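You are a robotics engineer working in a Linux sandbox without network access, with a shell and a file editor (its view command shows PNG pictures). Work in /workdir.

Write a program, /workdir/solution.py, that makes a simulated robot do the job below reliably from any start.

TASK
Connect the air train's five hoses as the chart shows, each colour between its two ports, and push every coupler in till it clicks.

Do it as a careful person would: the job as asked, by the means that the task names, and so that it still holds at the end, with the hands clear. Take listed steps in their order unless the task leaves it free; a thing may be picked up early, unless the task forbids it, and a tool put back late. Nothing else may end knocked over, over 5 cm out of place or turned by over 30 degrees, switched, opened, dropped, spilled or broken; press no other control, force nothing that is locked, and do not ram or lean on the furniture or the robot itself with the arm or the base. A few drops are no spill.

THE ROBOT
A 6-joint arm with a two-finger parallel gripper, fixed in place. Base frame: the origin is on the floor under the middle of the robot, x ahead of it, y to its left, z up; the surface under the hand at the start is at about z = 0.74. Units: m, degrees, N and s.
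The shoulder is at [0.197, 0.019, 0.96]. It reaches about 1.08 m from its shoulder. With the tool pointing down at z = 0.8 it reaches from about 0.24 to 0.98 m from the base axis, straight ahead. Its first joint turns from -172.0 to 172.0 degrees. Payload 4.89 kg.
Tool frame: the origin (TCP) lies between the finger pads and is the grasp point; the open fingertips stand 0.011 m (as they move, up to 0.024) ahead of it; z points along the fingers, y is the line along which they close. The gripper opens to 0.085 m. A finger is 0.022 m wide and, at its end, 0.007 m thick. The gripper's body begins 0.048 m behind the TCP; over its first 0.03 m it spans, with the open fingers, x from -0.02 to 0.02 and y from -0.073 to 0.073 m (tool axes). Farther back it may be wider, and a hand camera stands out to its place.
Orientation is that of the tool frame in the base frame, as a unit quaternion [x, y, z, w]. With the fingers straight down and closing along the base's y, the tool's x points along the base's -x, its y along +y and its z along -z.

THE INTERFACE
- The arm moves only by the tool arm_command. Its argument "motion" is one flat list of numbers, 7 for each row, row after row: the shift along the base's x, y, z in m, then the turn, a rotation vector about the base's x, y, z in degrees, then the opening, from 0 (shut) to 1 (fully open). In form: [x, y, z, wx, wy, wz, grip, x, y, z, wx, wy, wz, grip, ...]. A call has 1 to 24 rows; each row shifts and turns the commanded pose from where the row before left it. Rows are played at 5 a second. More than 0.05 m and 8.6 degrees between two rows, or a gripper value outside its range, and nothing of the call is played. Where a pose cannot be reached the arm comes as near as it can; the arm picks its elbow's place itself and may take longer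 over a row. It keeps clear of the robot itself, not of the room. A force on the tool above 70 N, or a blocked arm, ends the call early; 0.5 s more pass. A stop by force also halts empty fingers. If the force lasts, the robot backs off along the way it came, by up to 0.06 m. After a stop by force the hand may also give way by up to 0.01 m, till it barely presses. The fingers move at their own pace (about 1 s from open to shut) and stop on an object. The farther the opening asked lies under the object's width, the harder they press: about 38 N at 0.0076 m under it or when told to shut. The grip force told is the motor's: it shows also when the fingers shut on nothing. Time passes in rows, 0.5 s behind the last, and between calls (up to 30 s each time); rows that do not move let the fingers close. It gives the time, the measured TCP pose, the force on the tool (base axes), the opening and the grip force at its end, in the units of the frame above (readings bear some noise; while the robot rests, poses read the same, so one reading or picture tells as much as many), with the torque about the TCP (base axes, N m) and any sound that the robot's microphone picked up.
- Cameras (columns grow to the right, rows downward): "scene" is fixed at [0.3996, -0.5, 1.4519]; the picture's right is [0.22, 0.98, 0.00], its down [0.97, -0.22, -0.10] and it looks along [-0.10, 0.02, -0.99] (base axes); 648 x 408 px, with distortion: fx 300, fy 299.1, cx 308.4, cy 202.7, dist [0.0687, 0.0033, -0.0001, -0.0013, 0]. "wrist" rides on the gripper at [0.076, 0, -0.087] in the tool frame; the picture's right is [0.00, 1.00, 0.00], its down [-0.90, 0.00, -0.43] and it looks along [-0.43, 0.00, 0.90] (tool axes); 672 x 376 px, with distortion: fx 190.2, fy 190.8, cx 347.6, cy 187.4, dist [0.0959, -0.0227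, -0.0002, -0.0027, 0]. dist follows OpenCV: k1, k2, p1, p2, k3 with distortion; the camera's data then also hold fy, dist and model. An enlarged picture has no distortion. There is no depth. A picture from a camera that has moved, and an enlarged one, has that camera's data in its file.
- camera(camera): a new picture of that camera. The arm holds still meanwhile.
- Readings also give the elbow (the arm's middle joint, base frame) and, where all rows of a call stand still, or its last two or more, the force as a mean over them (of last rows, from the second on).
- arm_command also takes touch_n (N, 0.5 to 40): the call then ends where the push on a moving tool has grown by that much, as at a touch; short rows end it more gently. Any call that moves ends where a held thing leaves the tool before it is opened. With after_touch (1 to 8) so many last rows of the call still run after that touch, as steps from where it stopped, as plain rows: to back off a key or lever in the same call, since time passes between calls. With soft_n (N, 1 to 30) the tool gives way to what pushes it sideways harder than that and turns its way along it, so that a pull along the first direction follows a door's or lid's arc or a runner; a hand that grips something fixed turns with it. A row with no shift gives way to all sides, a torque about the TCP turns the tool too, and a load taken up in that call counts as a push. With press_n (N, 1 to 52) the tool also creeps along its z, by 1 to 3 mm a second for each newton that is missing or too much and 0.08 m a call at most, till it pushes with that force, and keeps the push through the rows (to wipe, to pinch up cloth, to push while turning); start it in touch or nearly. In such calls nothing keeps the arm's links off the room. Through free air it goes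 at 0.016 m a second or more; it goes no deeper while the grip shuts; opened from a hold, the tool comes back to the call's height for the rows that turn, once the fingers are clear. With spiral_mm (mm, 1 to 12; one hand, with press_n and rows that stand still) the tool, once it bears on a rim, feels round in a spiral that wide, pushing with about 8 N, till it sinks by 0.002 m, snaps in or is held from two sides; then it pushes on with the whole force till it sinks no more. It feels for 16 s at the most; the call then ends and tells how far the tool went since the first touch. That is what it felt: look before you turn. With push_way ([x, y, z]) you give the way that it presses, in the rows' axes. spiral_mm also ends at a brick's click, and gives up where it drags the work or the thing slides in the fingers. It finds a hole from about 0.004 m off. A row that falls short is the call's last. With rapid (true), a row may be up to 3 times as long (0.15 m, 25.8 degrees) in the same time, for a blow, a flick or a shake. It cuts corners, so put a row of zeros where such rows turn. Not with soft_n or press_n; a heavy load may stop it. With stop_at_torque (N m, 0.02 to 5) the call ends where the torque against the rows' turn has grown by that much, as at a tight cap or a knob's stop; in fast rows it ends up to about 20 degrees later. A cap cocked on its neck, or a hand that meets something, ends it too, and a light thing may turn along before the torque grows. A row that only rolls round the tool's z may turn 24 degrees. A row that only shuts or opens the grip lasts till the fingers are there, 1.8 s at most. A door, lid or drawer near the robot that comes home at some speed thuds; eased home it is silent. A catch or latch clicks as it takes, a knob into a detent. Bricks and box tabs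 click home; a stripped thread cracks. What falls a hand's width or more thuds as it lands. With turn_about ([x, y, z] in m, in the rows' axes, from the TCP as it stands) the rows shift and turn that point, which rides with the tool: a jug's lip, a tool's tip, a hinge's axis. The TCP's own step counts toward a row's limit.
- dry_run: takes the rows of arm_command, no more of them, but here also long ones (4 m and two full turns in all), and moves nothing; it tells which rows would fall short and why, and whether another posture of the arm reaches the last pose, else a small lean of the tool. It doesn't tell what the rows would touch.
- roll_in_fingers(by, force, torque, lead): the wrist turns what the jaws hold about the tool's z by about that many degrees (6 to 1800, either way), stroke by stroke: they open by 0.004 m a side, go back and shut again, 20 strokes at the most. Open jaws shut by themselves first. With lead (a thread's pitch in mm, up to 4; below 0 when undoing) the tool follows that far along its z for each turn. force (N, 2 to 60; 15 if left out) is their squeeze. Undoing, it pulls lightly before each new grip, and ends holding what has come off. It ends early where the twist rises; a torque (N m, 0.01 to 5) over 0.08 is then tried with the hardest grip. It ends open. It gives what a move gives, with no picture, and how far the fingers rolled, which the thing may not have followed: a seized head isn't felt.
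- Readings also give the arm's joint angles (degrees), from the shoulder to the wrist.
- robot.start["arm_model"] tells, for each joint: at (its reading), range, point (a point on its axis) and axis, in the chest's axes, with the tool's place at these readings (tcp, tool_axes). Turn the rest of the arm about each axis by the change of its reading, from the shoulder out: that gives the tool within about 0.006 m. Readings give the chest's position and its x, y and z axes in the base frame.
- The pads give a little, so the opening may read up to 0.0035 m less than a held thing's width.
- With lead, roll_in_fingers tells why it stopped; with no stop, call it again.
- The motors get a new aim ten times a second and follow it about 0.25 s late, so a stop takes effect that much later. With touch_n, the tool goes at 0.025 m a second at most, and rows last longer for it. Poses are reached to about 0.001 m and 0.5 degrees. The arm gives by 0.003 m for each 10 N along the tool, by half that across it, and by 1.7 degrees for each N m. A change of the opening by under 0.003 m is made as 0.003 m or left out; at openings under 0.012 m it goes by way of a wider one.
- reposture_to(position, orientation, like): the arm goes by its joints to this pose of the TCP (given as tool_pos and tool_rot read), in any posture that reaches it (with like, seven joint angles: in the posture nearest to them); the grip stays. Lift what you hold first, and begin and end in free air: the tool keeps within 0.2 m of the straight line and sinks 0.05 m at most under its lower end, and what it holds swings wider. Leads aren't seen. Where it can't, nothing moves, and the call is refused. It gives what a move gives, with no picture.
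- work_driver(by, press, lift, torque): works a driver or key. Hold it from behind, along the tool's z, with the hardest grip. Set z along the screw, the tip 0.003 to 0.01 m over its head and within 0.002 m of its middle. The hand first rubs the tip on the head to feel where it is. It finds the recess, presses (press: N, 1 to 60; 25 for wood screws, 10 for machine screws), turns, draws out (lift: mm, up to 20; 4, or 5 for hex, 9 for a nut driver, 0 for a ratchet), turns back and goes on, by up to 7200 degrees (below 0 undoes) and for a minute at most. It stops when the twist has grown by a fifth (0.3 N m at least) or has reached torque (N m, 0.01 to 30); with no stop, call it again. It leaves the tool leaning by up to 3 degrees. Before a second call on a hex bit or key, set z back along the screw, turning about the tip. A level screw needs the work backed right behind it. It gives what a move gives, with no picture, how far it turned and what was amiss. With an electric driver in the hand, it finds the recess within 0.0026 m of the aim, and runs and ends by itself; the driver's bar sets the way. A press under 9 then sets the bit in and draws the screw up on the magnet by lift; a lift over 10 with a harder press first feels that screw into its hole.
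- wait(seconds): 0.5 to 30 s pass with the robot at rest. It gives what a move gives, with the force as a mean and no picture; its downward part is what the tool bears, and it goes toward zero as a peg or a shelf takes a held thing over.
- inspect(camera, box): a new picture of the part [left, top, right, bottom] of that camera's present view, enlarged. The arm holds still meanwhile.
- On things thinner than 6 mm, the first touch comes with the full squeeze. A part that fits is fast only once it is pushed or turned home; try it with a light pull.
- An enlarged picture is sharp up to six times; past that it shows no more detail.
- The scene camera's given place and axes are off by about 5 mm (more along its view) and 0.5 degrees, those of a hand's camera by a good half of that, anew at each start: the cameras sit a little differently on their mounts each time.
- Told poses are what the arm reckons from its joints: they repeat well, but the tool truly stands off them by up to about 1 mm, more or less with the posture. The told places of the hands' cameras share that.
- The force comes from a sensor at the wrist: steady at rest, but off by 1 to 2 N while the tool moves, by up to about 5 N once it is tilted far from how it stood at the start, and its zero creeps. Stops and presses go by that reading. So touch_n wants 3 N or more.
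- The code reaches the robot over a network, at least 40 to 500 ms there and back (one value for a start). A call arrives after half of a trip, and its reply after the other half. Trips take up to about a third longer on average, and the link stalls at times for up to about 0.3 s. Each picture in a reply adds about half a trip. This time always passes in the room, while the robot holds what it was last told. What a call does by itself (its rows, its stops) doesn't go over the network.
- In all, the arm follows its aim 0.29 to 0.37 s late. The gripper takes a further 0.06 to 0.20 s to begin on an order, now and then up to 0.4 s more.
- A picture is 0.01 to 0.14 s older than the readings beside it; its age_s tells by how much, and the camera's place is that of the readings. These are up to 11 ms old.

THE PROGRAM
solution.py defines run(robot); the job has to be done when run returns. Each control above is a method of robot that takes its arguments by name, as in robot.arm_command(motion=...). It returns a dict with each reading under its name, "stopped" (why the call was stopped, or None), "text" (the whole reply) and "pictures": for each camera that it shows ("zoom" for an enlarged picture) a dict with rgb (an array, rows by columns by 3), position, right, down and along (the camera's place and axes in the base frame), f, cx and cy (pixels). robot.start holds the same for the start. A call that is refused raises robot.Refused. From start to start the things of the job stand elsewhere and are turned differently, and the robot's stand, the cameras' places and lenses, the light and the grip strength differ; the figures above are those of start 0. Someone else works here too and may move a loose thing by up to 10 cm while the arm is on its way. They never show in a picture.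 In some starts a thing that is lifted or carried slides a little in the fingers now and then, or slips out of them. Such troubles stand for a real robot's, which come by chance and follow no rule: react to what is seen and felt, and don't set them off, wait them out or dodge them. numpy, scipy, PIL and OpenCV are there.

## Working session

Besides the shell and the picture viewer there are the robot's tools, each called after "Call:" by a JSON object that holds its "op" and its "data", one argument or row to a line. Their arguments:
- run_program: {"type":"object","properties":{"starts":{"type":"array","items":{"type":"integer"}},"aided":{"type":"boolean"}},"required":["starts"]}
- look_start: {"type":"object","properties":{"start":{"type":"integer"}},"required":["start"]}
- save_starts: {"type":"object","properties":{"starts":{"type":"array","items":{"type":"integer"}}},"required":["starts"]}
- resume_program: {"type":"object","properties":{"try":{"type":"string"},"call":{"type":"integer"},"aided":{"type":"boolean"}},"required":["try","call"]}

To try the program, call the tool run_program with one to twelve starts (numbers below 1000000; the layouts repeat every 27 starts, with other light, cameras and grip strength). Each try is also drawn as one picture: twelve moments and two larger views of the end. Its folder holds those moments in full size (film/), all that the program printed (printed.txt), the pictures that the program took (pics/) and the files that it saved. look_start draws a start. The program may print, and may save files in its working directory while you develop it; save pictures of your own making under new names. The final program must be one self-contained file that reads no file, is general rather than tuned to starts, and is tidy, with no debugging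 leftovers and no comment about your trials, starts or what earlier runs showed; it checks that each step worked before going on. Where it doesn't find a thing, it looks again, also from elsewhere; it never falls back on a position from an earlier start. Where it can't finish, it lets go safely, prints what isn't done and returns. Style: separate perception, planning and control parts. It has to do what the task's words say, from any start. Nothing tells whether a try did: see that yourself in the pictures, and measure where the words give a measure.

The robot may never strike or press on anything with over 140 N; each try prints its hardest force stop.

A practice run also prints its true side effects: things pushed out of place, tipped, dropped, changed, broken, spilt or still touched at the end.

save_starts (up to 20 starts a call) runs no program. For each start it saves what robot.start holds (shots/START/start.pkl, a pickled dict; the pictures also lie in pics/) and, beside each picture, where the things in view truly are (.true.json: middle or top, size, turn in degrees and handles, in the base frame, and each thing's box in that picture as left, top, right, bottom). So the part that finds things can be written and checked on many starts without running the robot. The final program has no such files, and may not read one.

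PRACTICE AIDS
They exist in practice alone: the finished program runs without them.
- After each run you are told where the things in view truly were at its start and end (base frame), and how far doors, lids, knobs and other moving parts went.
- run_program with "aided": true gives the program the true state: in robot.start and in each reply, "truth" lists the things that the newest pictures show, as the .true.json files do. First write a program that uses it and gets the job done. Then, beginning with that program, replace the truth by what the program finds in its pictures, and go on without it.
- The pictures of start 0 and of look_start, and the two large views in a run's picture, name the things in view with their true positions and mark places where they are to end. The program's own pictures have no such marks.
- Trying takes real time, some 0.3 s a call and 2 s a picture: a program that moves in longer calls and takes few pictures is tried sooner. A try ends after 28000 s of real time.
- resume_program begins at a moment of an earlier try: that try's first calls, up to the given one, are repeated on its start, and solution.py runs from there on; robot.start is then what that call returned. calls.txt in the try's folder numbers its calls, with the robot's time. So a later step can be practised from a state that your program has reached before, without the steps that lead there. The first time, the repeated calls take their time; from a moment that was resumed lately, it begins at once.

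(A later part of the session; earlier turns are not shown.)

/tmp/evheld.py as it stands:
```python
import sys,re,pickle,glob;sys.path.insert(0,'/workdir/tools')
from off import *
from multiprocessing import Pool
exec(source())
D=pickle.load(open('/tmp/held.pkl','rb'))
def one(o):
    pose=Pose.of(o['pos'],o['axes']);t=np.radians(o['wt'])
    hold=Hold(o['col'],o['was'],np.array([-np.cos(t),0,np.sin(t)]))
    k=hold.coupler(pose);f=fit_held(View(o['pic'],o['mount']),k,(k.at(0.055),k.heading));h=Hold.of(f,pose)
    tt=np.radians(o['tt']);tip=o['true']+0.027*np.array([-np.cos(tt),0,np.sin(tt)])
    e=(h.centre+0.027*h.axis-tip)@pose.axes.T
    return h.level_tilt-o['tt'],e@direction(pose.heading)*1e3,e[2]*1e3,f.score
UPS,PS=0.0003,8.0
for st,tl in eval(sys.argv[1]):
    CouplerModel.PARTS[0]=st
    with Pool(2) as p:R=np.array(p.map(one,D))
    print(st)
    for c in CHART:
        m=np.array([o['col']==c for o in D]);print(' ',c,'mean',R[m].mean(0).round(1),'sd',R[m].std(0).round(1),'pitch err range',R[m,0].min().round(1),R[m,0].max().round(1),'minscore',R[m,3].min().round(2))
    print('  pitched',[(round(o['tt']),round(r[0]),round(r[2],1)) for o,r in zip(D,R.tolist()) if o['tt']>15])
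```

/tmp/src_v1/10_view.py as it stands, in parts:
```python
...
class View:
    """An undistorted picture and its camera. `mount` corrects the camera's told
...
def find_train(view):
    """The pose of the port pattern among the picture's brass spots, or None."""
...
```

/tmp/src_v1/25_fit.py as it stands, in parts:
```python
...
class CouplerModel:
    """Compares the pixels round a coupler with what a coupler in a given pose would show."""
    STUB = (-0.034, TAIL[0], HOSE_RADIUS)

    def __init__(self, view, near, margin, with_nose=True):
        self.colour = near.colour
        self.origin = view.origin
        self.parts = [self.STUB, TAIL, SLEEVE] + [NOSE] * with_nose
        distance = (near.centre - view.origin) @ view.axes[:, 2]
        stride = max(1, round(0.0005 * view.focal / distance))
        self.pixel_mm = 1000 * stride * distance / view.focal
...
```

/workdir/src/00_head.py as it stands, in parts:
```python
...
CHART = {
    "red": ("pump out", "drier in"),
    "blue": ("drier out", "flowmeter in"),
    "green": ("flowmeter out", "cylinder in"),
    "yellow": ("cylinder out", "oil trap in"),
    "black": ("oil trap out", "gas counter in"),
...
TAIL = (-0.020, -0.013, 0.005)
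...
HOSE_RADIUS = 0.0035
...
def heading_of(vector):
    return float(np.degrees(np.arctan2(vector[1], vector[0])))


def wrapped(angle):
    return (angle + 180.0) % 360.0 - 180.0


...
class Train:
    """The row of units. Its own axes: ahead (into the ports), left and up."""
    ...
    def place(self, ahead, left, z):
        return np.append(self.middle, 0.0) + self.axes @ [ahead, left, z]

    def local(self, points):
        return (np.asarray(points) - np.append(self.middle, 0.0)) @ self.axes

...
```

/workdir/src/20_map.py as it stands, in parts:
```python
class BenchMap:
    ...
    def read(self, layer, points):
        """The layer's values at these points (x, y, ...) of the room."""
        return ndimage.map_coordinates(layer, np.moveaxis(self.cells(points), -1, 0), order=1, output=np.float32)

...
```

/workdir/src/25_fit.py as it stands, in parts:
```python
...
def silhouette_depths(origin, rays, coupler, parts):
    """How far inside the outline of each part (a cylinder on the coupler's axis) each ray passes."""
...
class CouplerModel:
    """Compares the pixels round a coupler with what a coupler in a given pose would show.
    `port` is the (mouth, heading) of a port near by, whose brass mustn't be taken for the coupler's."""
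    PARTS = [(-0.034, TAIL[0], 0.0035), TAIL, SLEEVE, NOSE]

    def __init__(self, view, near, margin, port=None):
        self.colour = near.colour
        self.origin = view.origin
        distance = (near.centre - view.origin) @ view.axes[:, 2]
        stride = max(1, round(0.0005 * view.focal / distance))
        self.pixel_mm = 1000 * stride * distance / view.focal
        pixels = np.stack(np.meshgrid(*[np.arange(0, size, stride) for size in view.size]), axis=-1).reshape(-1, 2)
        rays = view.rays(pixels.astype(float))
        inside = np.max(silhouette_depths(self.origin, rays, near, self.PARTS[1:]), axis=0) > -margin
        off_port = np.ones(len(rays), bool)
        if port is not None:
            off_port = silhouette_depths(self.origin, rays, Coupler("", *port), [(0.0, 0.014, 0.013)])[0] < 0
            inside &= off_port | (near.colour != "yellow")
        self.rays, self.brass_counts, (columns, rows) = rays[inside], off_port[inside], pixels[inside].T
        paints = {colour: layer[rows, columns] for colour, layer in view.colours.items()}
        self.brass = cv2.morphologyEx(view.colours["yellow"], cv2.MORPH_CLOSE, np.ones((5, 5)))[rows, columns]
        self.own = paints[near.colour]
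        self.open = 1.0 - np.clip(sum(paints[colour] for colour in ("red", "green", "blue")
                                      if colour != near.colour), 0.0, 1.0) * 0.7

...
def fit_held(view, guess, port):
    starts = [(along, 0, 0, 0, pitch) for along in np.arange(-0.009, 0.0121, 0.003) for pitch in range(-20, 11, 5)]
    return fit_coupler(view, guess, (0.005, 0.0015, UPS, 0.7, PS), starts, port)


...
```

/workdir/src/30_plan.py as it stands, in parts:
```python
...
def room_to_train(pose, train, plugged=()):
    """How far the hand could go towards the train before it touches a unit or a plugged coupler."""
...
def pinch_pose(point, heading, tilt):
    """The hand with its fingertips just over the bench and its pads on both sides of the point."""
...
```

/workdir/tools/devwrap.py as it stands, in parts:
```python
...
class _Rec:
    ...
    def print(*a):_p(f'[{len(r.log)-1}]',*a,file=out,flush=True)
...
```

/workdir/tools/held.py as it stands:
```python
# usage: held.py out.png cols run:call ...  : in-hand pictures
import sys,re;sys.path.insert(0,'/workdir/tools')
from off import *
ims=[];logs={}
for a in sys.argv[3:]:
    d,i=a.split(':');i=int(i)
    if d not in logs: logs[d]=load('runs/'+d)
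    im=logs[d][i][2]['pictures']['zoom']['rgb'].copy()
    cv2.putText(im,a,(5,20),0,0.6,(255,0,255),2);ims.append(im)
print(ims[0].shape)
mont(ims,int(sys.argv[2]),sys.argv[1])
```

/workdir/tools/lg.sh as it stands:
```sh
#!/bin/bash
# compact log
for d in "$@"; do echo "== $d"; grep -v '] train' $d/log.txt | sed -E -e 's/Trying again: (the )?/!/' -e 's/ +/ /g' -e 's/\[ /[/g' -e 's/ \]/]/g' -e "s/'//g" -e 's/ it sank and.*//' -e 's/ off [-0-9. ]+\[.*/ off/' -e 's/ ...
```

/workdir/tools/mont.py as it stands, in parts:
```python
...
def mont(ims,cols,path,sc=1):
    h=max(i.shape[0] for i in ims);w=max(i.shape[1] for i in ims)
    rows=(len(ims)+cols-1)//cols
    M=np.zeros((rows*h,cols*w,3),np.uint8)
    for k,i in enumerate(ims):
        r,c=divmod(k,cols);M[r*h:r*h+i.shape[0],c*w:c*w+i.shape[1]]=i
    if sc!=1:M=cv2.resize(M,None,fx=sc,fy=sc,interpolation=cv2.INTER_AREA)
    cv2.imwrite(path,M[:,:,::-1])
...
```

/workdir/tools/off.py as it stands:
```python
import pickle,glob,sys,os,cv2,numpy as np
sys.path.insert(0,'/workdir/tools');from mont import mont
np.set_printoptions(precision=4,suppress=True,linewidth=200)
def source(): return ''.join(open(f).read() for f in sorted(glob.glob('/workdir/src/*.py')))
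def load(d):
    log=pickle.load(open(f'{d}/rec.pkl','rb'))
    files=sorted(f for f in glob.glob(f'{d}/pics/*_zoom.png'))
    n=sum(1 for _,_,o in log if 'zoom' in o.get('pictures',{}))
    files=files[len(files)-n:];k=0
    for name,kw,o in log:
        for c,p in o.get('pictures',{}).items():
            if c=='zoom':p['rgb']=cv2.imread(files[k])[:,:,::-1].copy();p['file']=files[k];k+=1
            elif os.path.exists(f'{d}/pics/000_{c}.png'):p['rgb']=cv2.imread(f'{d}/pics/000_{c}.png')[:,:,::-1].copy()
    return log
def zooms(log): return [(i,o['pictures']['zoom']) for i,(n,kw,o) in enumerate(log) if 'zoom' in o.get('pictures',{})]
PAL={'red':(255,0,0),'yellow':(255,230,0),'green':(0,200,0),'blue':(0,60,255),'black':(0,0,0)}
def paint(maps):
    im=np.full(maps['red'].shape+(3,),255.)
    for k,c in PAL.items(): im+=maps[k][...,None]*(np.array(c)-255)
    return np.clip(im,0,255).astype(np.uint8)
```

```bash
cd /workdir && python3 - <<'EOF'
s=open('src/25_fit.py').read()
s=s.replace('''            inside &= off_port | (near.colour != "yellow")
''','''            between_pads = silhouette_depths(self.origin, rays, near, [(-0.1, 0.1, BAND)])[0] > 0
            inside &= off_port & between_pads | (near.colour != "yellow")
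''')
s=s.replace("(-0.034, TAIL[0], 0.0035)","(-0.034, TAIL[0], HOSE_RADIUS)")
open('src/25_fit.py','w').write(s)
s=open('/tmp/evheld.py').read()
s=s.replace("for st,tl in","D=[o for o in D if o['col']=='yellow'];CHART=['yellow']\nfor st,BAND in").replace("print(st)","print(st,BAND)")
open('/tmp/evheld2.py','w').write(s)
EOF
python3 /tmp/evheld2.py "[((-0.034,-0.02,r),b) for r in (0.0035,0.003) for b in (0.0068,0.006,0.0054)]"
```

```text
(-0.034, -0.02, 0.0035) 0.0068
  yellow mean [ 3.   1.  -1.1  0.9] sd [0.6 0.9 0.4 0. ] pitch err range 2.3 4.4 minscore 0.92
  pitched [(16, 4, -1.5)]
(-0.034, -0.02, 0.0035) 0.006
  yellow mean [ 2.7  1.1 -1.   0.9] sd [0.6 1.  0.4 0. ] pitch err range 1.9 4.2 minscore 0.91
  pitched [(16, 4, -1.4)]
(-0.034, -0.02, 0.0035) 0.0054
  yellow mean [ 2.7  1.2 -1.   0.9] sd [0.6 1.  0.4 0. ] pitch err range 2.1 4.1 minscore 0.91
  pitched [(16, 4, -1.4)]
(-0.034, -0.02, 0.003) 0.0068
  yellow mean [ 3.1  1.  -1.1  0.9] sd [0.6 0.9 0.4 0. ] pitch err range 2.4 4.6 minscore 0.92
  pitched [(16, 5, -1.5)]
(-0.034, -0.02, 0.003) 0.006
  yellow mean [ 2.8  1.1 -1.   0.9] sd [0.6 0.9 0.4 0. ] pitch err range 2.2 4.4 minscore 0.91
  pitched [(16, 4, -1.5)]
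(-0.034, -0.02, 0.003) 0.0054
  yellow mean [ 2.9  1.1 -1.   0.9] sd [0.6 1.  0.4 0. ] pitch err range 2.1 4.3 minscore 0.92
  pitched [(16, 4, -1.4)]
```

```bash
cd /workdir && sed -i 's/\[(-0.1, 0.1, BAND)\]/[(-0.1, 0.1, 0.006)]/; s/0.0015, UPS, 0.7, PS)/0.0015, 0.0003, 0.7, 8.0)/' src/25_fit.py && ls shots/0/pics && cat > /tmp/t3.py <<'EOF'
import sys,json,glob;sys.path.insert(0,'/workdir/tools')
from off import *
exec(source())
T=json.load(open('shots/2/pics/000_scene.true.json'))
T=T if isinstance(T,list) else T.get('things',T)
print([t['name'] for t in T]); print(T[0])
EOF
python3 /tmp/t3.py; grep -h '] train' runs/013*/log.txt | cut -c1-90
```

```text
000_scene.json
000_scene.png
000_scene.true.json
000_wrist.json
000_wrist.png
000_wrist.true.json
['red hose', 'red coupler', 'red coupler', 'blue hose', 'blue coupler', 'blue coupler', 'green hose', 'green coupler', 'green coupler', 'yellow hose', 'yellow coupler', 'yellow coupler', 'black hose', 'black coupler', 'black coupler']
{'name': 'red hose', 'centre': [0.741, -0.227, 0.744], 'corners': [[0.603, -0.239, 0.747], [0.613, -0.279, 0.747], [0.866, -0.215, 0.743], [0.853, -0.183, 0.743]], 'top_z': 0.747, 'box': [217, 160, 233, 200]}
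[12] train Train(middle=array([ 0.5814, -0.4548]), heading=np.float64(-45.03718769999781))
[12] train Train(middle=array([ 0.5811, -0.4551]), heading=np.float64(-45.00206658547289))
[12] train Train(middle=array([ 0.5801, -0.5249]), heading=np.float64(-44.97493447168315))
[12] train Train(middle=array([ 0.5461, -0.4901]), heading=np.float64(-45.032856741368086)
[12] train Train(middle=array([ 0.5461, -0.4899]), heading=np.float64(-44.95271842980796))
[12] train Train(middle=array([ 0.5473, -0.4194]), heading=np.float64(-45.03636843826834))
[12] train Train(middle=array([ 0.6891, -0.5597]), heading=np.float64(-45.00581774937905))
[12] train Train(middle=array([ 0.6545, -0.5243]), heading=np.float64(-44.91686338385107))
```

```bash
cd /workdir && cat > /tmp/t3.py <<'EOF'
import sys,json,glob;sys.path.insert(0,'/workdir/tools')
from off import *
exec(source())
ims=[]
for s in range(27):
    d=pickle.load(open(f'shots/{s}/start.pkl','rb'))
    T=json.load(open(f'shots/{s}/pics/000_scene.true.json'))
    T=T if isinstance(T,list) else T.get('things',T)
    print(s,np.round(d['pictures']['scene']['position'],3),len(T),end=' | ')
EOF
python3 /tmp/t3.py; ls tools /tmp/*.py view | head -100 | tr '\n' ' '
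```

```text
0 [ 0.4   -0.5    1.452] 15 | 1 [0.219 0.648 1.453] 15 | 2 [ 0.052 -0.65   1.453] 15 | 3 [ 0.052 -0.649  1.293] 15 | 4 [0.399 0.498 1.453] 15 | 5 [0.402 0.498 1.453] 15 | 6 [ 0.4   -0.649  1.452] 15 | 7 [0.222 0.648 1.453] 15 | 8 [ 0.052 -0.65   1.452] 15 | 9 [ 0.052 -0.499  1.293] 15 | 10 [0.402 0.498 1.295] 15 | 11 [0.399 0.647 1.295] 15 | 12 [ 0.052 -0.65   1.293] 15 | 13 [ 0.222 -0.649  1.293] 15 | 14 [0.401 0.496 1.295] 15 | 15 [ 0.4   -0.648  1.452] 15 | 16 [ 0.399 -0.5    1.452] 15 | 17 [ 0.4   -0.649  1.452] 15 | 18 [ 0.221 -0.499  1.452] 15 | 19 [ 0.398 -0.649  1.452] 15 | 20 [ 0.052 -0.65   1.453] 15 | 21 [ 0.052 -0.649  1.292] 15 | 22 [0.219 0.647 1.453] 15 | 23 [0.22  0.648 1.453] 15 | 24 [0.398 0.647 1.295] 15 | 25 [ 0.052 -0.651  1.453] 15 | 26 [ 0.399 -0.649  1.452] 15 | /tmp/a.py /tmp/collect.py /tmp/evheld.py /tmp/evheld2.py /tmp/exp1.py /tmp/mkheld.py /tmp/ovheld.py /tmp/t.py /tmp/t1.py /tmp/t2.py /tmp/t3.py /tmp/x1.py  tools: base.py build.sh devwrap.py held.py lg.sh mont.py off.py seq.py show.py tri.py tri2.py  view: a.png scene0.png scene1.png scene2.png wrist0.png wrist1.png wrist2.png 
```

```bash
cd /workdir && cat > /tmp/t3.py <<'EOF'
import sys,json,glob;sys.path.insert(0,'/workdir/tools')
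from off import *
exec(source())
out={}
for s in range(27):
    d=pickle.load(open(f'shots/{s}/start.pkl','rb'))
    T=json.load(open(f'shots/{s}/pics/000_scene.true.json'))
    T=T if isinstance(T,list) else T.get('things',T)
    best=[]
    for cam in('scene','wrist'):
        p=dict(d['pictures'][cam]);K=np.array([[p['f'],0,p['cx']],[0,p.get('fy',p['f']),p['cy']],[0,0,1]])
        K2=K.copy();K2[1,1]=p['f'];K2[:2]*=2;h,w=p['rgb'].shape[:2]
        mx,my=cv2.initUndistortRectifyMap(K,np.array(p['dist']),None,K2,(2*w,2*h),cv2.CV_32FC1)
        p['rgb']=cv2.remap(p['rgb'],mx,my,cv2.INTER_CUBIC);p['f']*=2;p['cx']*=2;p['cy']*=2
        t=find_train(View(p))
        if t is not None and abs(t.heading+45)<2: best.append(t.middle)
    out[s]=(best,T)
    print(s,[b.round(3).tolist() for b in best],end=' | ')
pickle.dump(out,open('/tmp/lay.pkl','wb'))
EOF
python3 /tmp/t3.py; grep -H '] train' runs/01[01]*/log.txt runs/002*/log.txt| cut -c1-100
```

```text
0 [[0.585, -0.458], [0.584, -0.453]] | 1 [[0.591, -0.535]] | 2 [[0.599, -0.525], [0.577, -0.521]] | 3 [[0.55, -0.482], [0.542, -0.494]] | 4 [[0.555, -0.512], [0.546, -0.494]] | 5 [[0.555, -0.42], [0.543, -0.424]] | 6 [[0.547, -0.555], [0.541, -0.564]] | 7 [[0.575, -0.576], [0.582, -0.595]] | 8 [[0.708, -0.548]] | 9 [[0.648, -0.511], [0.653, -0.528]] | 10 [[0.62, -0.479], [0.614, -0.482]] | 11 [[0.553, -0.627]] | 12 [[0.602, -0.448], [0.58, -0.464]] | 13 [[0.657, -0.53], [0.657, -0.527]] | 14 [[0.655, -0.467], [0.65, -0.453]] | 15 [[0.546, -0.418], [0.551, -0.421]] | 16 [[0.477, -0.492], [0.473, -0.498]] | 17 [[0.692, -0.567], [0.686, -0.561]] | 18 [[0.613, -0.485], [0.621, -0.488]] | 19 [[0.436, -0.525]] | 20 [[0.552, -0.563], [0.547, -0.564]] | 21 [[0.577, -0.445], [0.579, -0.455]] | 22 [[0.588, -0.541], [0.576, -0.533]] |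 23 [[0.628, -0.565]] | 24 [[0.553, -0.623], [0.548, -0.634]] | 25 [[0.578, -0.67], [0.578, -0.663]] | 26 [[0.543, -0.638]] | runs/011_start0/log.txt:[12] train Train(middle=array([ 0.5813, -0.4549]), heading=np.float64(-45.02
runs/011_start5/log.txt:[12] train Train(middle=array([ 0.5474, -0.4194]), heading=np.float64(-45.04
runs/011_start9/log.txt:[12] train Train(middle=array([ 0.6545, -0.5244]), heading=np.float64(-44.89grep: runs/002*/log.txt: No such file or directory
```

```bash
cd /workdir && cat > /tmp/t4.py <<'EOF'
import sys,json,glob;sys.path.insert(0,'/workdir/tools')
from off import *
exec(source())
L=pickle.load(open('/tmp/lay.pkl','rb'));ims=[]
for s,(b,T) in L.items():
    tr=Train(b[-1],-45.0)
    im=np.full((150,330,3),235,np.uint8)
    def px(p):
        a,l,_=tr.local(p);return (int(165-l*280),int(25-a*280))
    cv2.line(im,px(tr.place(0.0115,-.35,0)),px(tr.place(0.0115,.35,0)),(120,120,120),2)
    cv2.line(im,px(tr.place(-.33,-.6,0)),px(tr.place(-.33,.6,0)),(160,160,160),1)
    txt=''
    for k in range(0,15,3):
        col=T[k]['name'].split()[0];c=np.array(T[k]['corners'])
        A,B=np.array(T[k+1]['centre']),np.array(T[k+2]['centre'])
        far=c[np.argsort(-np.linalg.norm(c-(A+B)/2,axis=1))[:2]]
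        if np.linalg.norm(far[0]-A)+np.linalg.norm(far[1]-B)>np.linalg.norm(far[1]-A)+np.linalg.norm(far[0]-B): far=far[::-1]
        cv2.polylines(im,[np.array([px(A),px(far[0]),px(far[1]),px(B)])],False,PAL[col],1,cv2.LINE_AA)
        for p in(A,B):cv2.circle(im,px(p),3,PAL[col],-1)
        h=heading_of((A+B)/2-far.mean(0))
        r=sorted(room_to_train(pinch_pose(p,h,13.0),tr) for p in(A,B))
        if r[0]<0.004: txt+=f' {col} h{wrapped(h+45):.0f} {r[0]*1e3:.0f},{r[1]*1e3:.0f}'
    if txt:print(s,txt,end=' | ')
    cv2.putText(im,str(s),(3,14),0,0.5,(255,0,255),1);cv2.rectangle(im,(0,0),(329,149),(0,0,0));ims.append(im)
mont(ims,4,'view/a.png')
EOF
python3 /tmp/t4.py
```

```text
0  yellow h74 -13,27 | 1  green h-66 -14,23 yellow h104 -12,28 | 2  green h-97 -7,35 yellow h102 -49,-7 | 3  green h-103 -28,10 | 4  green h-112 -1,38 | 5  green h-94 -33,9 | 6  red h-107 2,39 | 7  yellow h114 -14,25 | 9  red h-65 -7,34 | 10  green h-97 -24,18 | 12  green h-69 -13,26 yellow h63 -10,27 | 13  green h-98 -12,18 | 14  green h-86 -30,-14 yellow h100 -22,18 | 15  red h-71 -1,38 yellow h89 -7,46 | 16  green h-110 0,41 | 17  green h-98 -17,13 yellow h56 -8,28 | 18  green h-103 -8,35 | 19  green h-98 -16,26 yellow h101 -15,19 | 20  red h-51 -20,40 | 21  red h-83 -18,23 green h-83 -16,22 | 22  green h-77 -30,11 yellow h94 -27,14 | 23  yellow h81 -8,33 | 24  green h-95 -7,35 yellow h91 -24,18 | 25  green h-99 -26,10 yellow h73 -21,19 | 26  green h-85 -20,21 | 
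```

View /workdir/view/a.png

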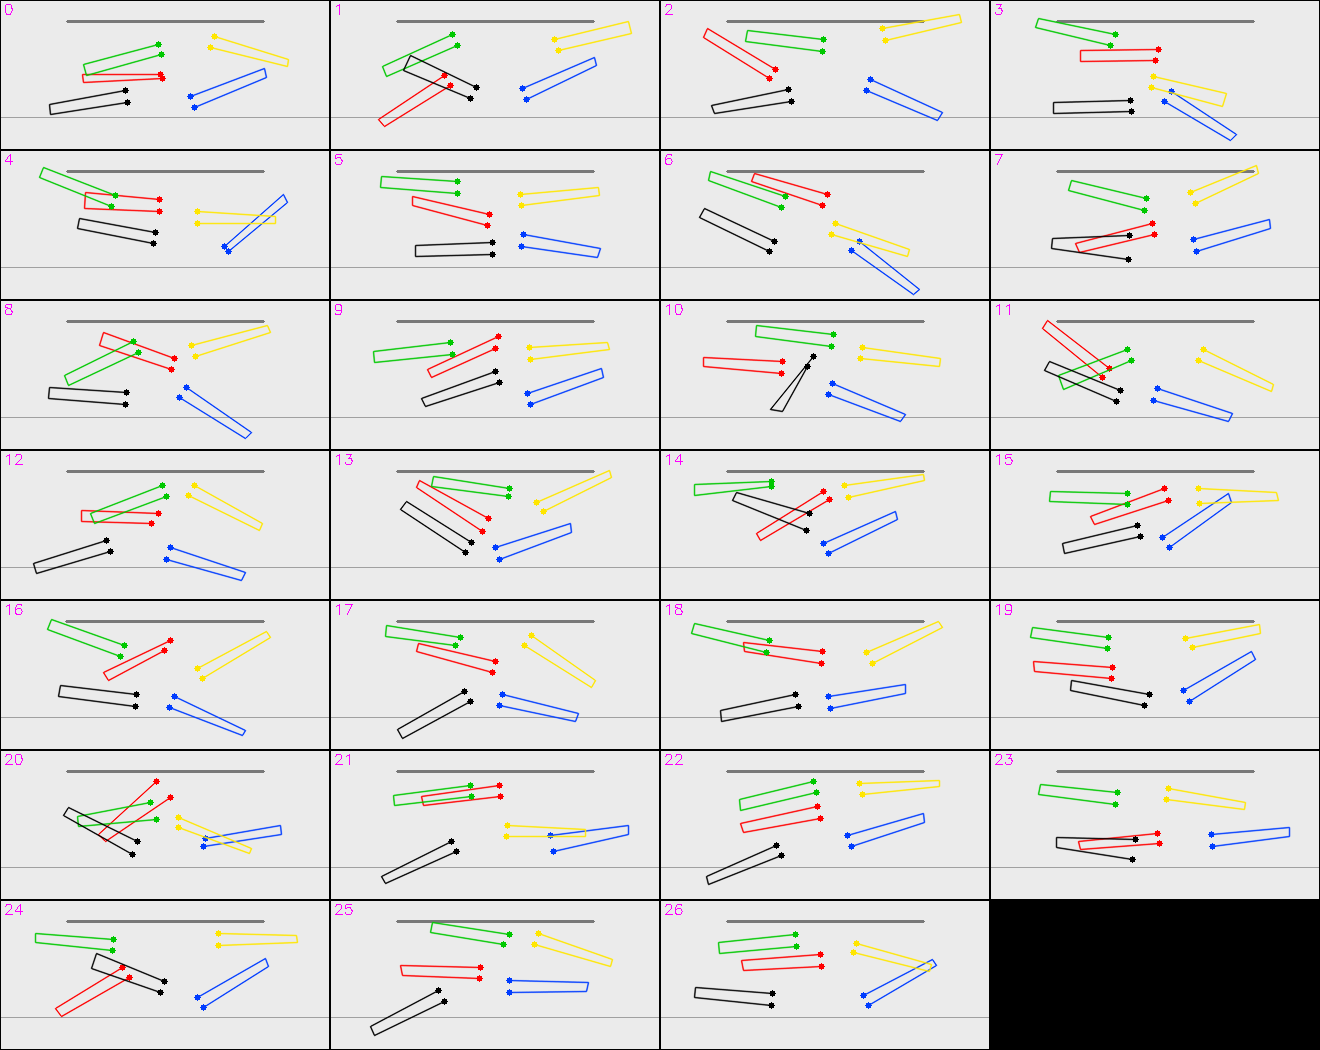

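```bash
cd /workdir && python3 tools/held.py view/a.png 2 013_start4:2 013_start4:6 013_start4:10 013_start2:23 && python3 -c "
import sys;sys.path.insert(0,'tools')
from off import *
exec(source())
log=load('runs/013_start4')
for i,p in zooms(log)[:7]: print(i,np.round(p['position'],3),np.round(p['along'],2),round(p['f']))
"; ls runs/013_start4/film
```

```text
(378, 672, 3)
2 [ 0.362 -0.07   1.145] [ 0.7  -0.13 -0.7 ] 196
4 [ 0.539 -0.218  0.952] [ 0.58 -0.59 -0.56] 392
6 [ 0.611 -0.177  0.952] [ 0.04 -0.82 -0.57] 391
8 [ 0.406 -0.396  0.901] [ 0.56 -0.57 -0.6 ] 391
10 [ 0.214 -0.573  0.952] [ 0.82 -0.05 -0.56] 391
12 [ 0.249 -0.508  0.952] [ 0.58 -0.58 -0.57] 392
14 [ 0.444 -0.387  1.202] [ 0.15 -0.15 -0.98] 365
00_0s.png
01_41s.png
02_78s.png
03_130s.png
04_183s.png
05_259s.png
06_375s.png
07_521s.png
08_682s.png
09_845s.png
10_993s.png
11_1109s.png
```

View /workdir/view/a.png

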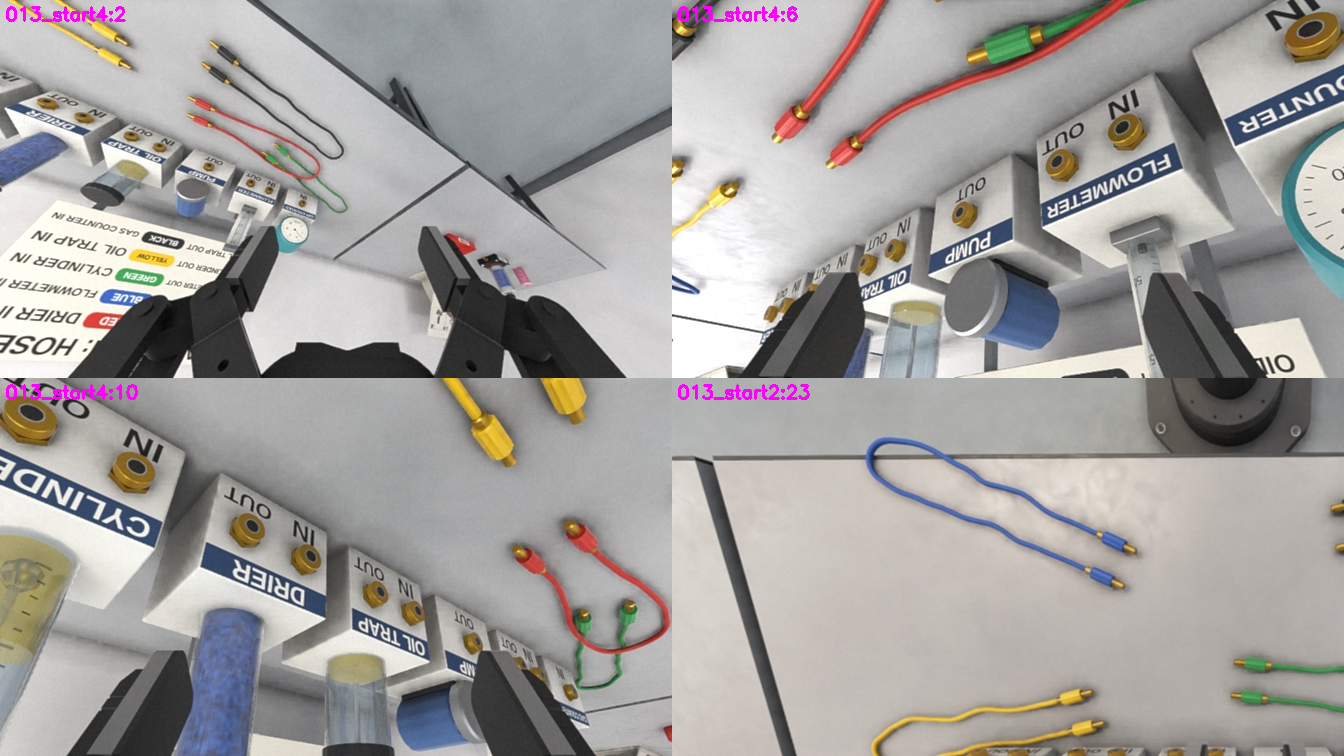

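```bash
cd /workdir && tools/lg.sh runs/013_start0 runs/013_start9 | cut -c1-330 | sed -E 's/ \| held \[[^]]*\]/ h/g; s/push \[\] \[[^]]*\]/pX/g; s/push \[snap\] \[[^]]*\]/pOK/g'; python3 tools/seq.py runs/013_start0 view/a.png 3 0 270
```

```text
== runs/013_start0

[15] end yellow cylinder out [-0.04 -0.178] 75 0.98 rrbbggyykk | draw to [-0.1471 -0.1699] 99 | hose 13 [-0.0623 -0.2576]
[29] end green flowmeter out [-0.07 0.032] -75 0.95 rrbbggyykk | direct 0.81 h 12.5 0.71 | pOK
[43] end green cylinder in [-0.108 0.072] -60 0.94 rrbbgyykk | direct 0.8 h 10.3 0.72 | pOK
[58] end yellow cylinder out [-0.056 -0.182] 60 0.98 rrbbyykk | direct 0.86 h 14.9 0.94 | pOK
[73] end yellow oil trap in [-0.16 -0.12] 105 0.98 rrbbykk | draw to [-0.1904 -0.112] 111 | hose 34 [-0.1132 -0.3033]
[88] end yellow oil trap in [-0.164 -0.108] 98 0.98 rrbbykk | draw to [-0.1863 -0.1285] 104 | hose 37 [-0.1228 -0.3083]
[103] end yellow oil trap in [-0.162 -0.12] 105 1.0 rrbbykk | draw to [-0.1923 -0.1116] 111 | hose 35 [-0.1158 -0.3091]
[118] end yellow oil trap in [-0.164 -0.108] 105 0.98 rrbbykk | draw to [-0.1859 -0.1287] 111 | hose 36 [-0.1162 -0.3017]
[133] end yellow oil trap in [-0.156 -0.122] 105 0.98 rrbbykk | draw to [-0.1951 -0.1305] 114 | hose 34 [-0.115 -0.3071]
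[148] end yellow oil trap in [-0.158 -0.12] 105 0.98 rrbbykk | off | draw to [-0.1971 -0.129] 114 | hose 34 [-0.1141 -0.3047]
[164] end yellow oil trap in [-0.16 -0.118] 105 0.97 rrbbykk | draw to [-0.1901 -0.109] 111 | hose 35 [-0.1166 -0.3076]
[179] end yellow oil trap in [-0.166 -0.104] 105 0.97 rrbbykk | draw to [-0.1878 -0.1248] 111 | hose 37 [-0.1187 -0.3026]
[194] end yellow oil trap in [-0.16 -0.12] 105 0.96 rrbbykk | draw to [-0.1825 -0.1398] 111 | hose 35 [-0.1183 -0.31]
[209] end yellow oil trap in [-0.156 -0.124] 105 0.99 rrbbykk | draw to [-0.195 -0.1341] 114 | hose 34 [-0.1087 -0.3078]
[224] end yellow oil trap in [-0.16 -0.12] 105 0.98 rrbbykk | draw to [-0.1903 -0.1116] 111 | hose 35 [-0.1125 -0.3086]
[239] end yellow oil trap in [-0.166 -0.108] 105 0.97 rrbbykk | sliding 0.87 0.034 h 20.6 0.95 | pOK
[258] end red pump out [-0.116 -0.218] -82 0.88 rrbbkk | draw to [-0.1236 -0.2794] -85 | hose 24 [-0.1376 -0.0796]
[273] end red pump out [-0.096 -0.264] -82 0.79 rrbbkk | draw to [-0.1204 -0.2975] -88 | hose 33 [-0.1301 -0.0829]
[288] end red pump out [-0.11 -0.204] -142 0.89 rrbbkk | draw to [-0.1398 -0.2615] -148 | hose 3 [-0.0807 -0.1839]
[303] end red pump out [-0.136 -0.25] -112 0.98 rrbbkk | draw to [-0.1341 -0.31] -112 | hose 30 [-0.1384 -0.0839]
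[318] end red pump out [-0.124 -0.252] -127 0.9 rrbbkk | draw to [-0.136 -0.2819] -130 | hose 6 [-0.089 -0.207] | short 0.010399999999999965 | !fingers came down on something.
[327] end red pump out [-0.126 -0.248] -120 0.89 rrbbkk | sliding 0.87 0.054 | short 0.003327841879764426 | !fingers came down on something.
[336] end red pump out [-0.106 -0.212] -120 0.68 rrbbkk | !no red coupler lies where one seemed to.
[343] end blue drier out [-0.252 -0.094] 105 0.94 rrbbkk | direct 0.76 h 12.2 0.67 | pOK
[358] end blue flowmeter in [-0.292 -0.096] 105 0.93 rrbkk | direct 0.75 h 12.7 0.67 | pX h 8.1 0.71 | pOK
[378] end black gas counter in [-0.238 0.108] -82 0.95 rrkk | direct 0.83 h 13.2 0.77 | pOK | Not done: red to pump out, black to oil trap out, red to drier in. | cpu 89.5
== runs/013_start9

[15] end red pump out [-0.038 -0.008] -98 0.92 rrbbggyykk | draw to [-0.1307 -0.0479] -122 | hose 34 [-0.1375 0.1336]
[31] end red pump out [-0.038 -0.006] -98 0.96 rrbbggyykk | draw to [-0.0982 -0.0294] -113 | hose 11 [-0.0547 0.0622]
[45] end green flowmeter out [-0.062 0.162] -83 0.94 rrbbggyykk | direct 0.81 h 12.6 0.7 | pOK
[59] end green cylinder in [-0.078 0.088] -53 0.97 rrbbgyykk | direct 0.81 h 12.5 0.69 | pX h 7.6 0.75 | pOK
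[79] end yellow cylinder out [-0.078 -0.132] 97 0.95 rrbbyykk | direct 0.87 h 14.6 0.94 | pOK
[93] end yellow oil trap in [-0.126 -0.116] 97 0.98 rbbykk | draw to [-0.1867 -0.1422] 112 | hose 24 [-0.1065 -0.2548]
[108] end yellow oil trap in [-0.202 -0.152] 120 0.98 rrbbykk | sliding 0.87 0.034 h 16.2 0.94 | pOK
[127] end red pump out [-0.092 -0.032] -113 0.95 rrbbkk | direct 0.82 h 12.8 0.66 | pOK
[142] end red drier in [-0.152 -0.038] -105 0.88 rbbkk | sliding 0.85 0.072 | gap 0.0093 | !fingers closed on the wrong thing.
[156] end red drier in [-0.154 -0.06] -105 0.95 rbbkk | draw to [-0.2647 -0.0572] -132 | hose 18 [-0.1642 0.0428]
[171] end red drier in [-0.27 -0.054] -135 0.9 rbbkk | direct 0.81 h 17.1 0.61 | pX h 17.6 0.62 | pX h 10.6 0.73 | pX | !red coupler didnt go into drier in and was laid down.
[204] end red drier in [-0.23 -0.034] -113 0.78 rbbkk | draw to [-0.2756 -0.0275] -122 | !there is no room to take the red hose.
[213] end red drier in [-0.23 -0.034] -113 0.79 rbbkk | draw to [-0.2756 -0.0275] -122 | !there is no room to take the red hose.
[222] end red drier in [-0.23 -0.034] -113 0.78 rbbkk | off | draw to [-0.2756 -0.0275] -122 | !there is no room to take the red hose.
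[232] end red drier in [-0.23 -0.034] -113 0.79 rbbkk | draw to [-0.2756 -0.0275] -122 | !there is no room to take the red hose.
[241] end red drier in [-0.23 -0.034] -113 0.77 rbbkk | draw to [-0.2756 -0.0275] -122 | !there is no room to take the red hose.
[250] end red drier in [-0.23 -0.034] -113 0.78 rbbkk | off | draw to [-0.2756 -0.0275] -122 | !there is no room to take the red hose.
[260] end red drier in [-0.23 -0.034] -113 0.78 rbbkk | draw to [-0.2756 -0.0275] -122 | !there is no room to take the red hose.
[269] end red drier in [-0.23 -0.034] -113 0.77 rbbkk | draw to [-0.2756 -0.0275] -122 | !there is no room to take the red hose.
[278] end red drier in [-0.23 -0.034] -113 0.77 rbbkk | off | draw to [-0.2756 -0.0275] -122 | !there is no room to take the red hose.
[288] end red drier in [-0.23 -0.034] -113 0.77 rbbkk | draw to [-0.2756 -0.0275] -122 | !there is no room to take the red hose.
[297] end black gas counter in [-0.194 -0.016] -38 0.79 rbbkk | draw to [-0.2778 0.02] -56 | hose 16 [-0.2433 0.0638]
[312] end black gas counter in [-0.182 -0.012] -68 0.73 rbbkk | sliding 0.67 0.074 h 12.5 0.75 | pOK
[331] end black oil trap out [-0.04 0.326] 0 0.6 rbbk | !no black coupler lies where one seemed to.
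[344] lost gas counter in 79 [-0.3311 0.2128] | draw to [-0.2444 0.0418] -66 | hose 3 [-0.3324 0.2281] | gap 0.0 | !fingers closed on the wrong thing.
[361] lost gas counter in 83 [-0.3298 0.1931] | draw to [-0.2733 0.0321] -76 | hose 3 [-0.3316 0.208] | gap 0.0 | !fingers closed on the wrong thing. | Not done: blue to flowmeter in, black to oil trap out, red to drier in, blue to drier out. | cpu 90.7
```

View /workdir/view/a.png

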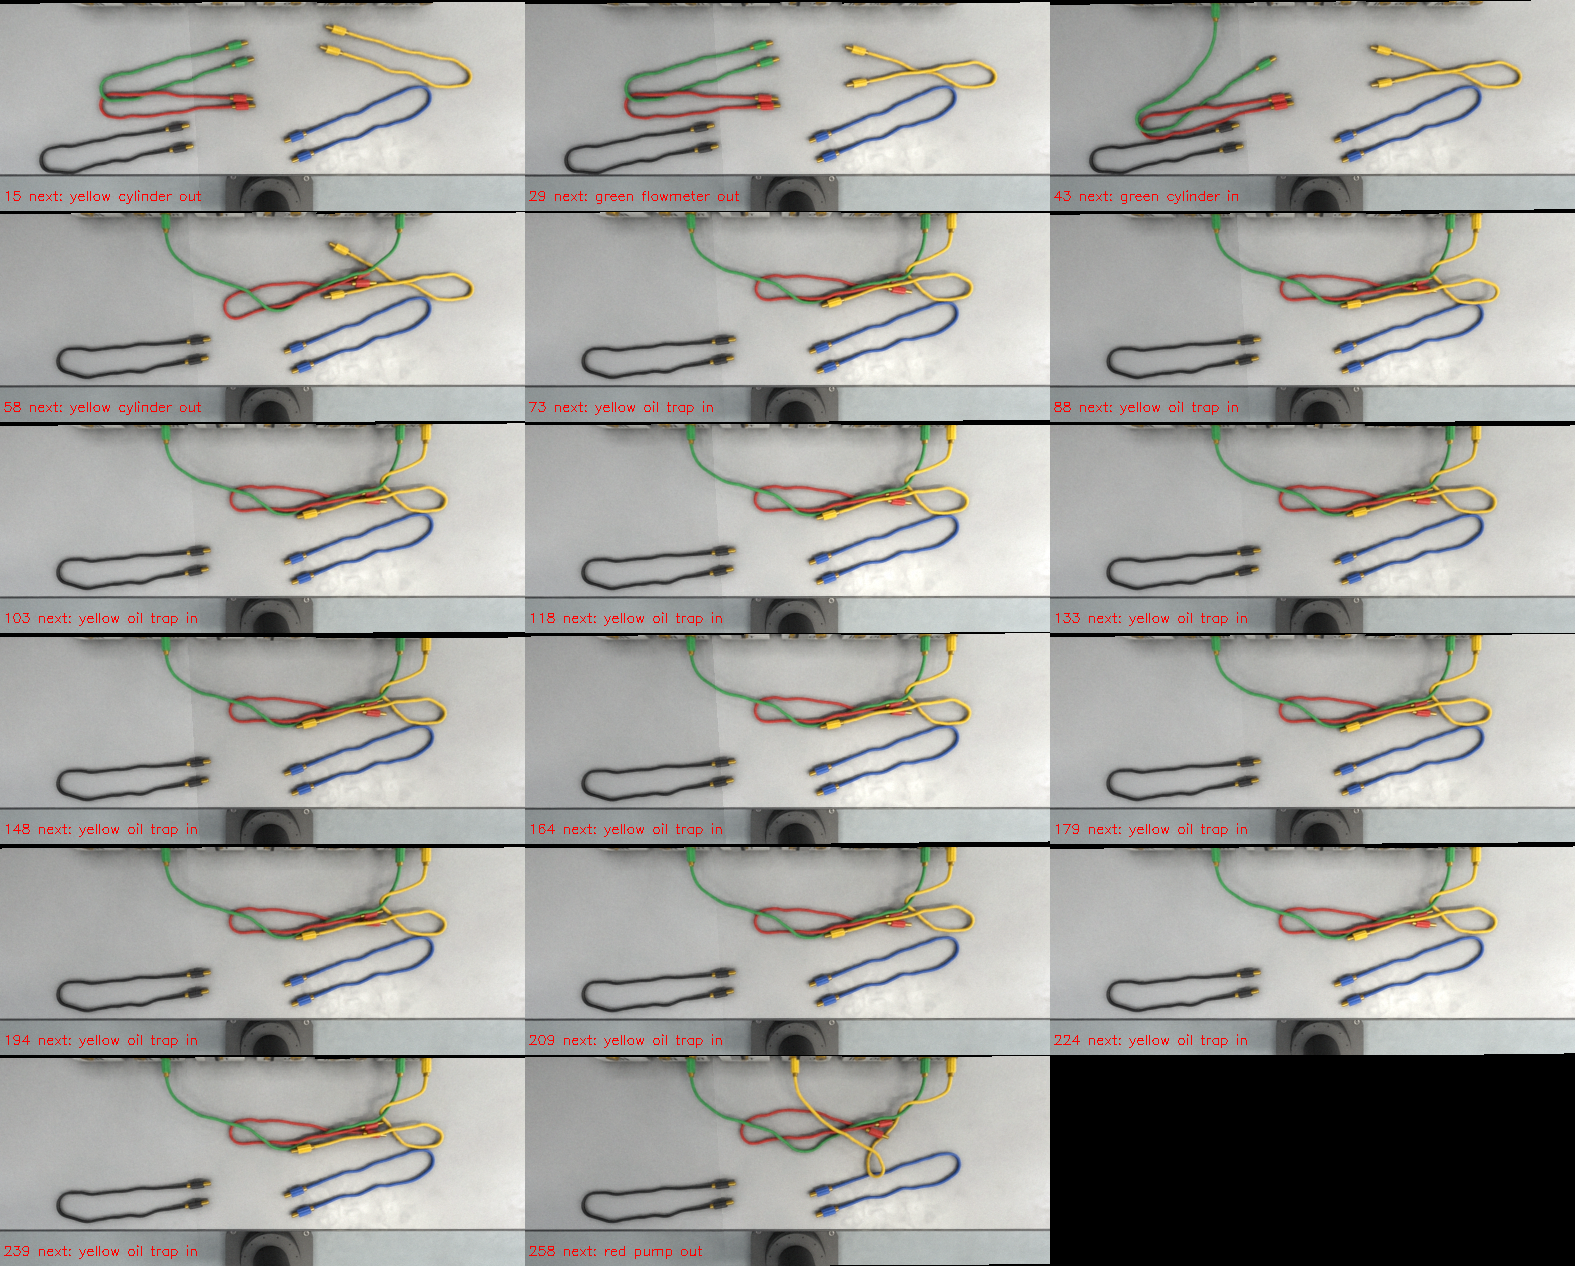

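```bash
cd /workdir && tools/lg.sh runs/013_start12 | cut -c1-330 | sed -E 's/ \| held \[[^]]*\]/ h/g; s/push \[\] \[[^]]*\]/pX/g; s/push \[snap\] \[[^]]*\]/pOK/g' | cut -c1-200; python3 tools/held.py view/a.png 3 013_start0:75 013_start0:260 013_start0:305 013_start9:95 013_start9:144 013_start9:206 013_start9:299 013_start4:193 013_start4:17
```

```text
== runs/013_start12

[15] end green flowmeter out [-0.032 0.004] -67 0.9 rrbbggyykk | draw to [-0.1208 -0.0674] -94 | hose 12 [-0.0622 0.0791]
[29] end yellow cylinder out [-0.034 -0.116] 60 0.99 rbbggyykk | draw to [-0.178 -0.0875] 93 | hose 8 [-0.0614 -0.1679]
[43] end green flowmeter out [-0.058 -0.046] -60 0.88 rbbggyykk | direct 0.82 h 12.2 0.72 | pOK
[57] end green cylinder in [-0.162 -0.016] -90 0.86 rrbbgyykk | direct 0.8 h 21.7 0.56 | pX h 21.1 0.62 | pX h 21.7 0.61 | pX | !green coupler didnt go into cylinder in and was laid down.
[88] end green cylinder in [-0.114 -0.016] -75 0.87 rrbbgyykk | direct 0.82 h 16.5 0.65 | pX h 15.6 0.67 | pX h 14.2 0.71 | pX | !green coupler didnt go into cylinder in and was laid down.
[120] end green cylinder in [-0.094 -0.012] -60 0.88 rrbbgyykk | direct 0.81 h 17.6 0.61 | pX h 17.4 0.64 | pX h 17.1 0.64 | pX | !green coupler didnt go into cylinder in and was laid down.
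[153] end green cylinder in [-0.092 -0.012] -60 0.93 rrbbgyykk | direct 0.79 h 20.2 0.56 | pX h 20.1 0.6 | pX h 20.2 0.6 | pX | !green coupler didnt go into cylinder in and was laid down.
[186] end green cylinder in [-0.09 -0.012] -60 0.93 rrbbgyykk | direct 0.8 | !arm didnt get where it should.
[197] end green cylinder in [-0.086 -0.01] -60 0.91 rrbbgyykk | direct 0.8 h 19.3 0.56 | pX h 19.1 0.61 | pX h 19.9 0.6 | pX | !green coupler didnt go into cylinder in and was laid down.
[230] end green cylinder in [-0.08 -0.012] -52 0.9 rrbbgyykk | direct 0.79 h 20.4 0.55 | pX h 19.6 0.63 | pX h 19.7 0.61 | pX | !green coupler didnt go into cylinder in and was laid down.
[262] end green cylinder in [-0.078 -0.01] -52 0.91 rrbbgyykk | direct 0.78 | !arm didnt get where it should.
[273] end green cylinder in [-0.07 -0.002] -52 0.92 rrbbgyykk | direct 0.78 h 20.3 0.57 | pX h 20.8 0.6 | pX h 20.9 0.62 | pX | !green coupler didnt go into cylinder in and was laid down.
[305] end green cylinder in [-0.078 -0.01] -52 0.87 rrbbgyykk | direct 0.78 h 21.8 0.55 | pX h 20.7 0.64 | pX h 21.2 0.6 | pX | !green coupler didnt go into cylinder in and was laid down.
[337] end green cylinder in [-0.076 -0.01] -52 0.93 rrbbgyykk | direct 0.78 h 21.4 0.54 | pX h 21.9 0.6 | pX h 22.3 0.59 | pX | !green coupler didnt go into cylinder in and was laid down.
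[370] end green cylinder in [-0.084 -0.018] -60 0.9 rrbbgyykk | direct 0.8 h 20.2 0.54 | pX h 20.5 0.6 | pX h 19.7 0.61 | pX | !green coupler didnt go into cylinder in and was laid down.
[402] end red pump out [-0.142 0.026] -112 0.88 rrbbgyykk | sliding 0.56 0.049 | gap 0.0053 | !fingers closed on the wrong thing.
[416] end yellow cylinder out [-0.078 -0.11] 60 0.97 rrbbgyykk | direct 0.87 h 17.2 0.95 | pOK
[430] end yellow oil trap in [-0.188 -0.15] 90 0.97 rrbbgykk | direct 0.88 h 16.9 0.95 | pOK
[444] end red pump out [-0.166 -0.006] -127 0.89 rrbbgkk | draw to [-0.1842 -0.065] -130 | !there is no room to take the red hose.
[453] end red pump out [-0.166 -0.006] -127 0.9 rrbbgkk | draw to [-0.1841 -0.065] -130 | hose 28 [-0.1446 0.1471]
[468] end red pump out [-0.146 -0.07] -112 0.94 rrbbgkk | direct 0.85 h 10.5 0.72 | pX h 7.5 0.76 | pOK
[488] end red drier in [-0.182 -0.04] -112 0.91 rbbgkk | direct 0.84 h 12.4 0.71 | pX h 11.2 0.73 | pX h 10.0 0.75 | pX | !red coupler didnt go into drier in and was laid down.
[521] end red drier in [-0.162 -0.076] -97 0.95 rbbgkk | direct 0.84 h 12.2 0.73 | pX h 11.4 0.74 | pX h 7.2 0.78 | pOK
[545] end green cylinder in [-0.028 0.052] -15 0.83 bbgkk | draw to [-0.0705 -0.0005] -30 | hose 6 [-0.0751 0.0716]
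[559] end black gas counter in [-0.248 0.2] -82 0.85 bbgkk | sliding 0.61 0.034 h 9.3 0.74 | !black coupler didnt go into gas counter in and was laid down.
[580] end black gas counter in [-0.196 0.208] -75 0.91 bbgkk | direct 0.85 h 13.0 0.76 | pOK | Not done: blue to flowmeter in, black to oil trap out, blue to drier out, green to cylinder in. | cpu 109
(378, 672, 3)
```

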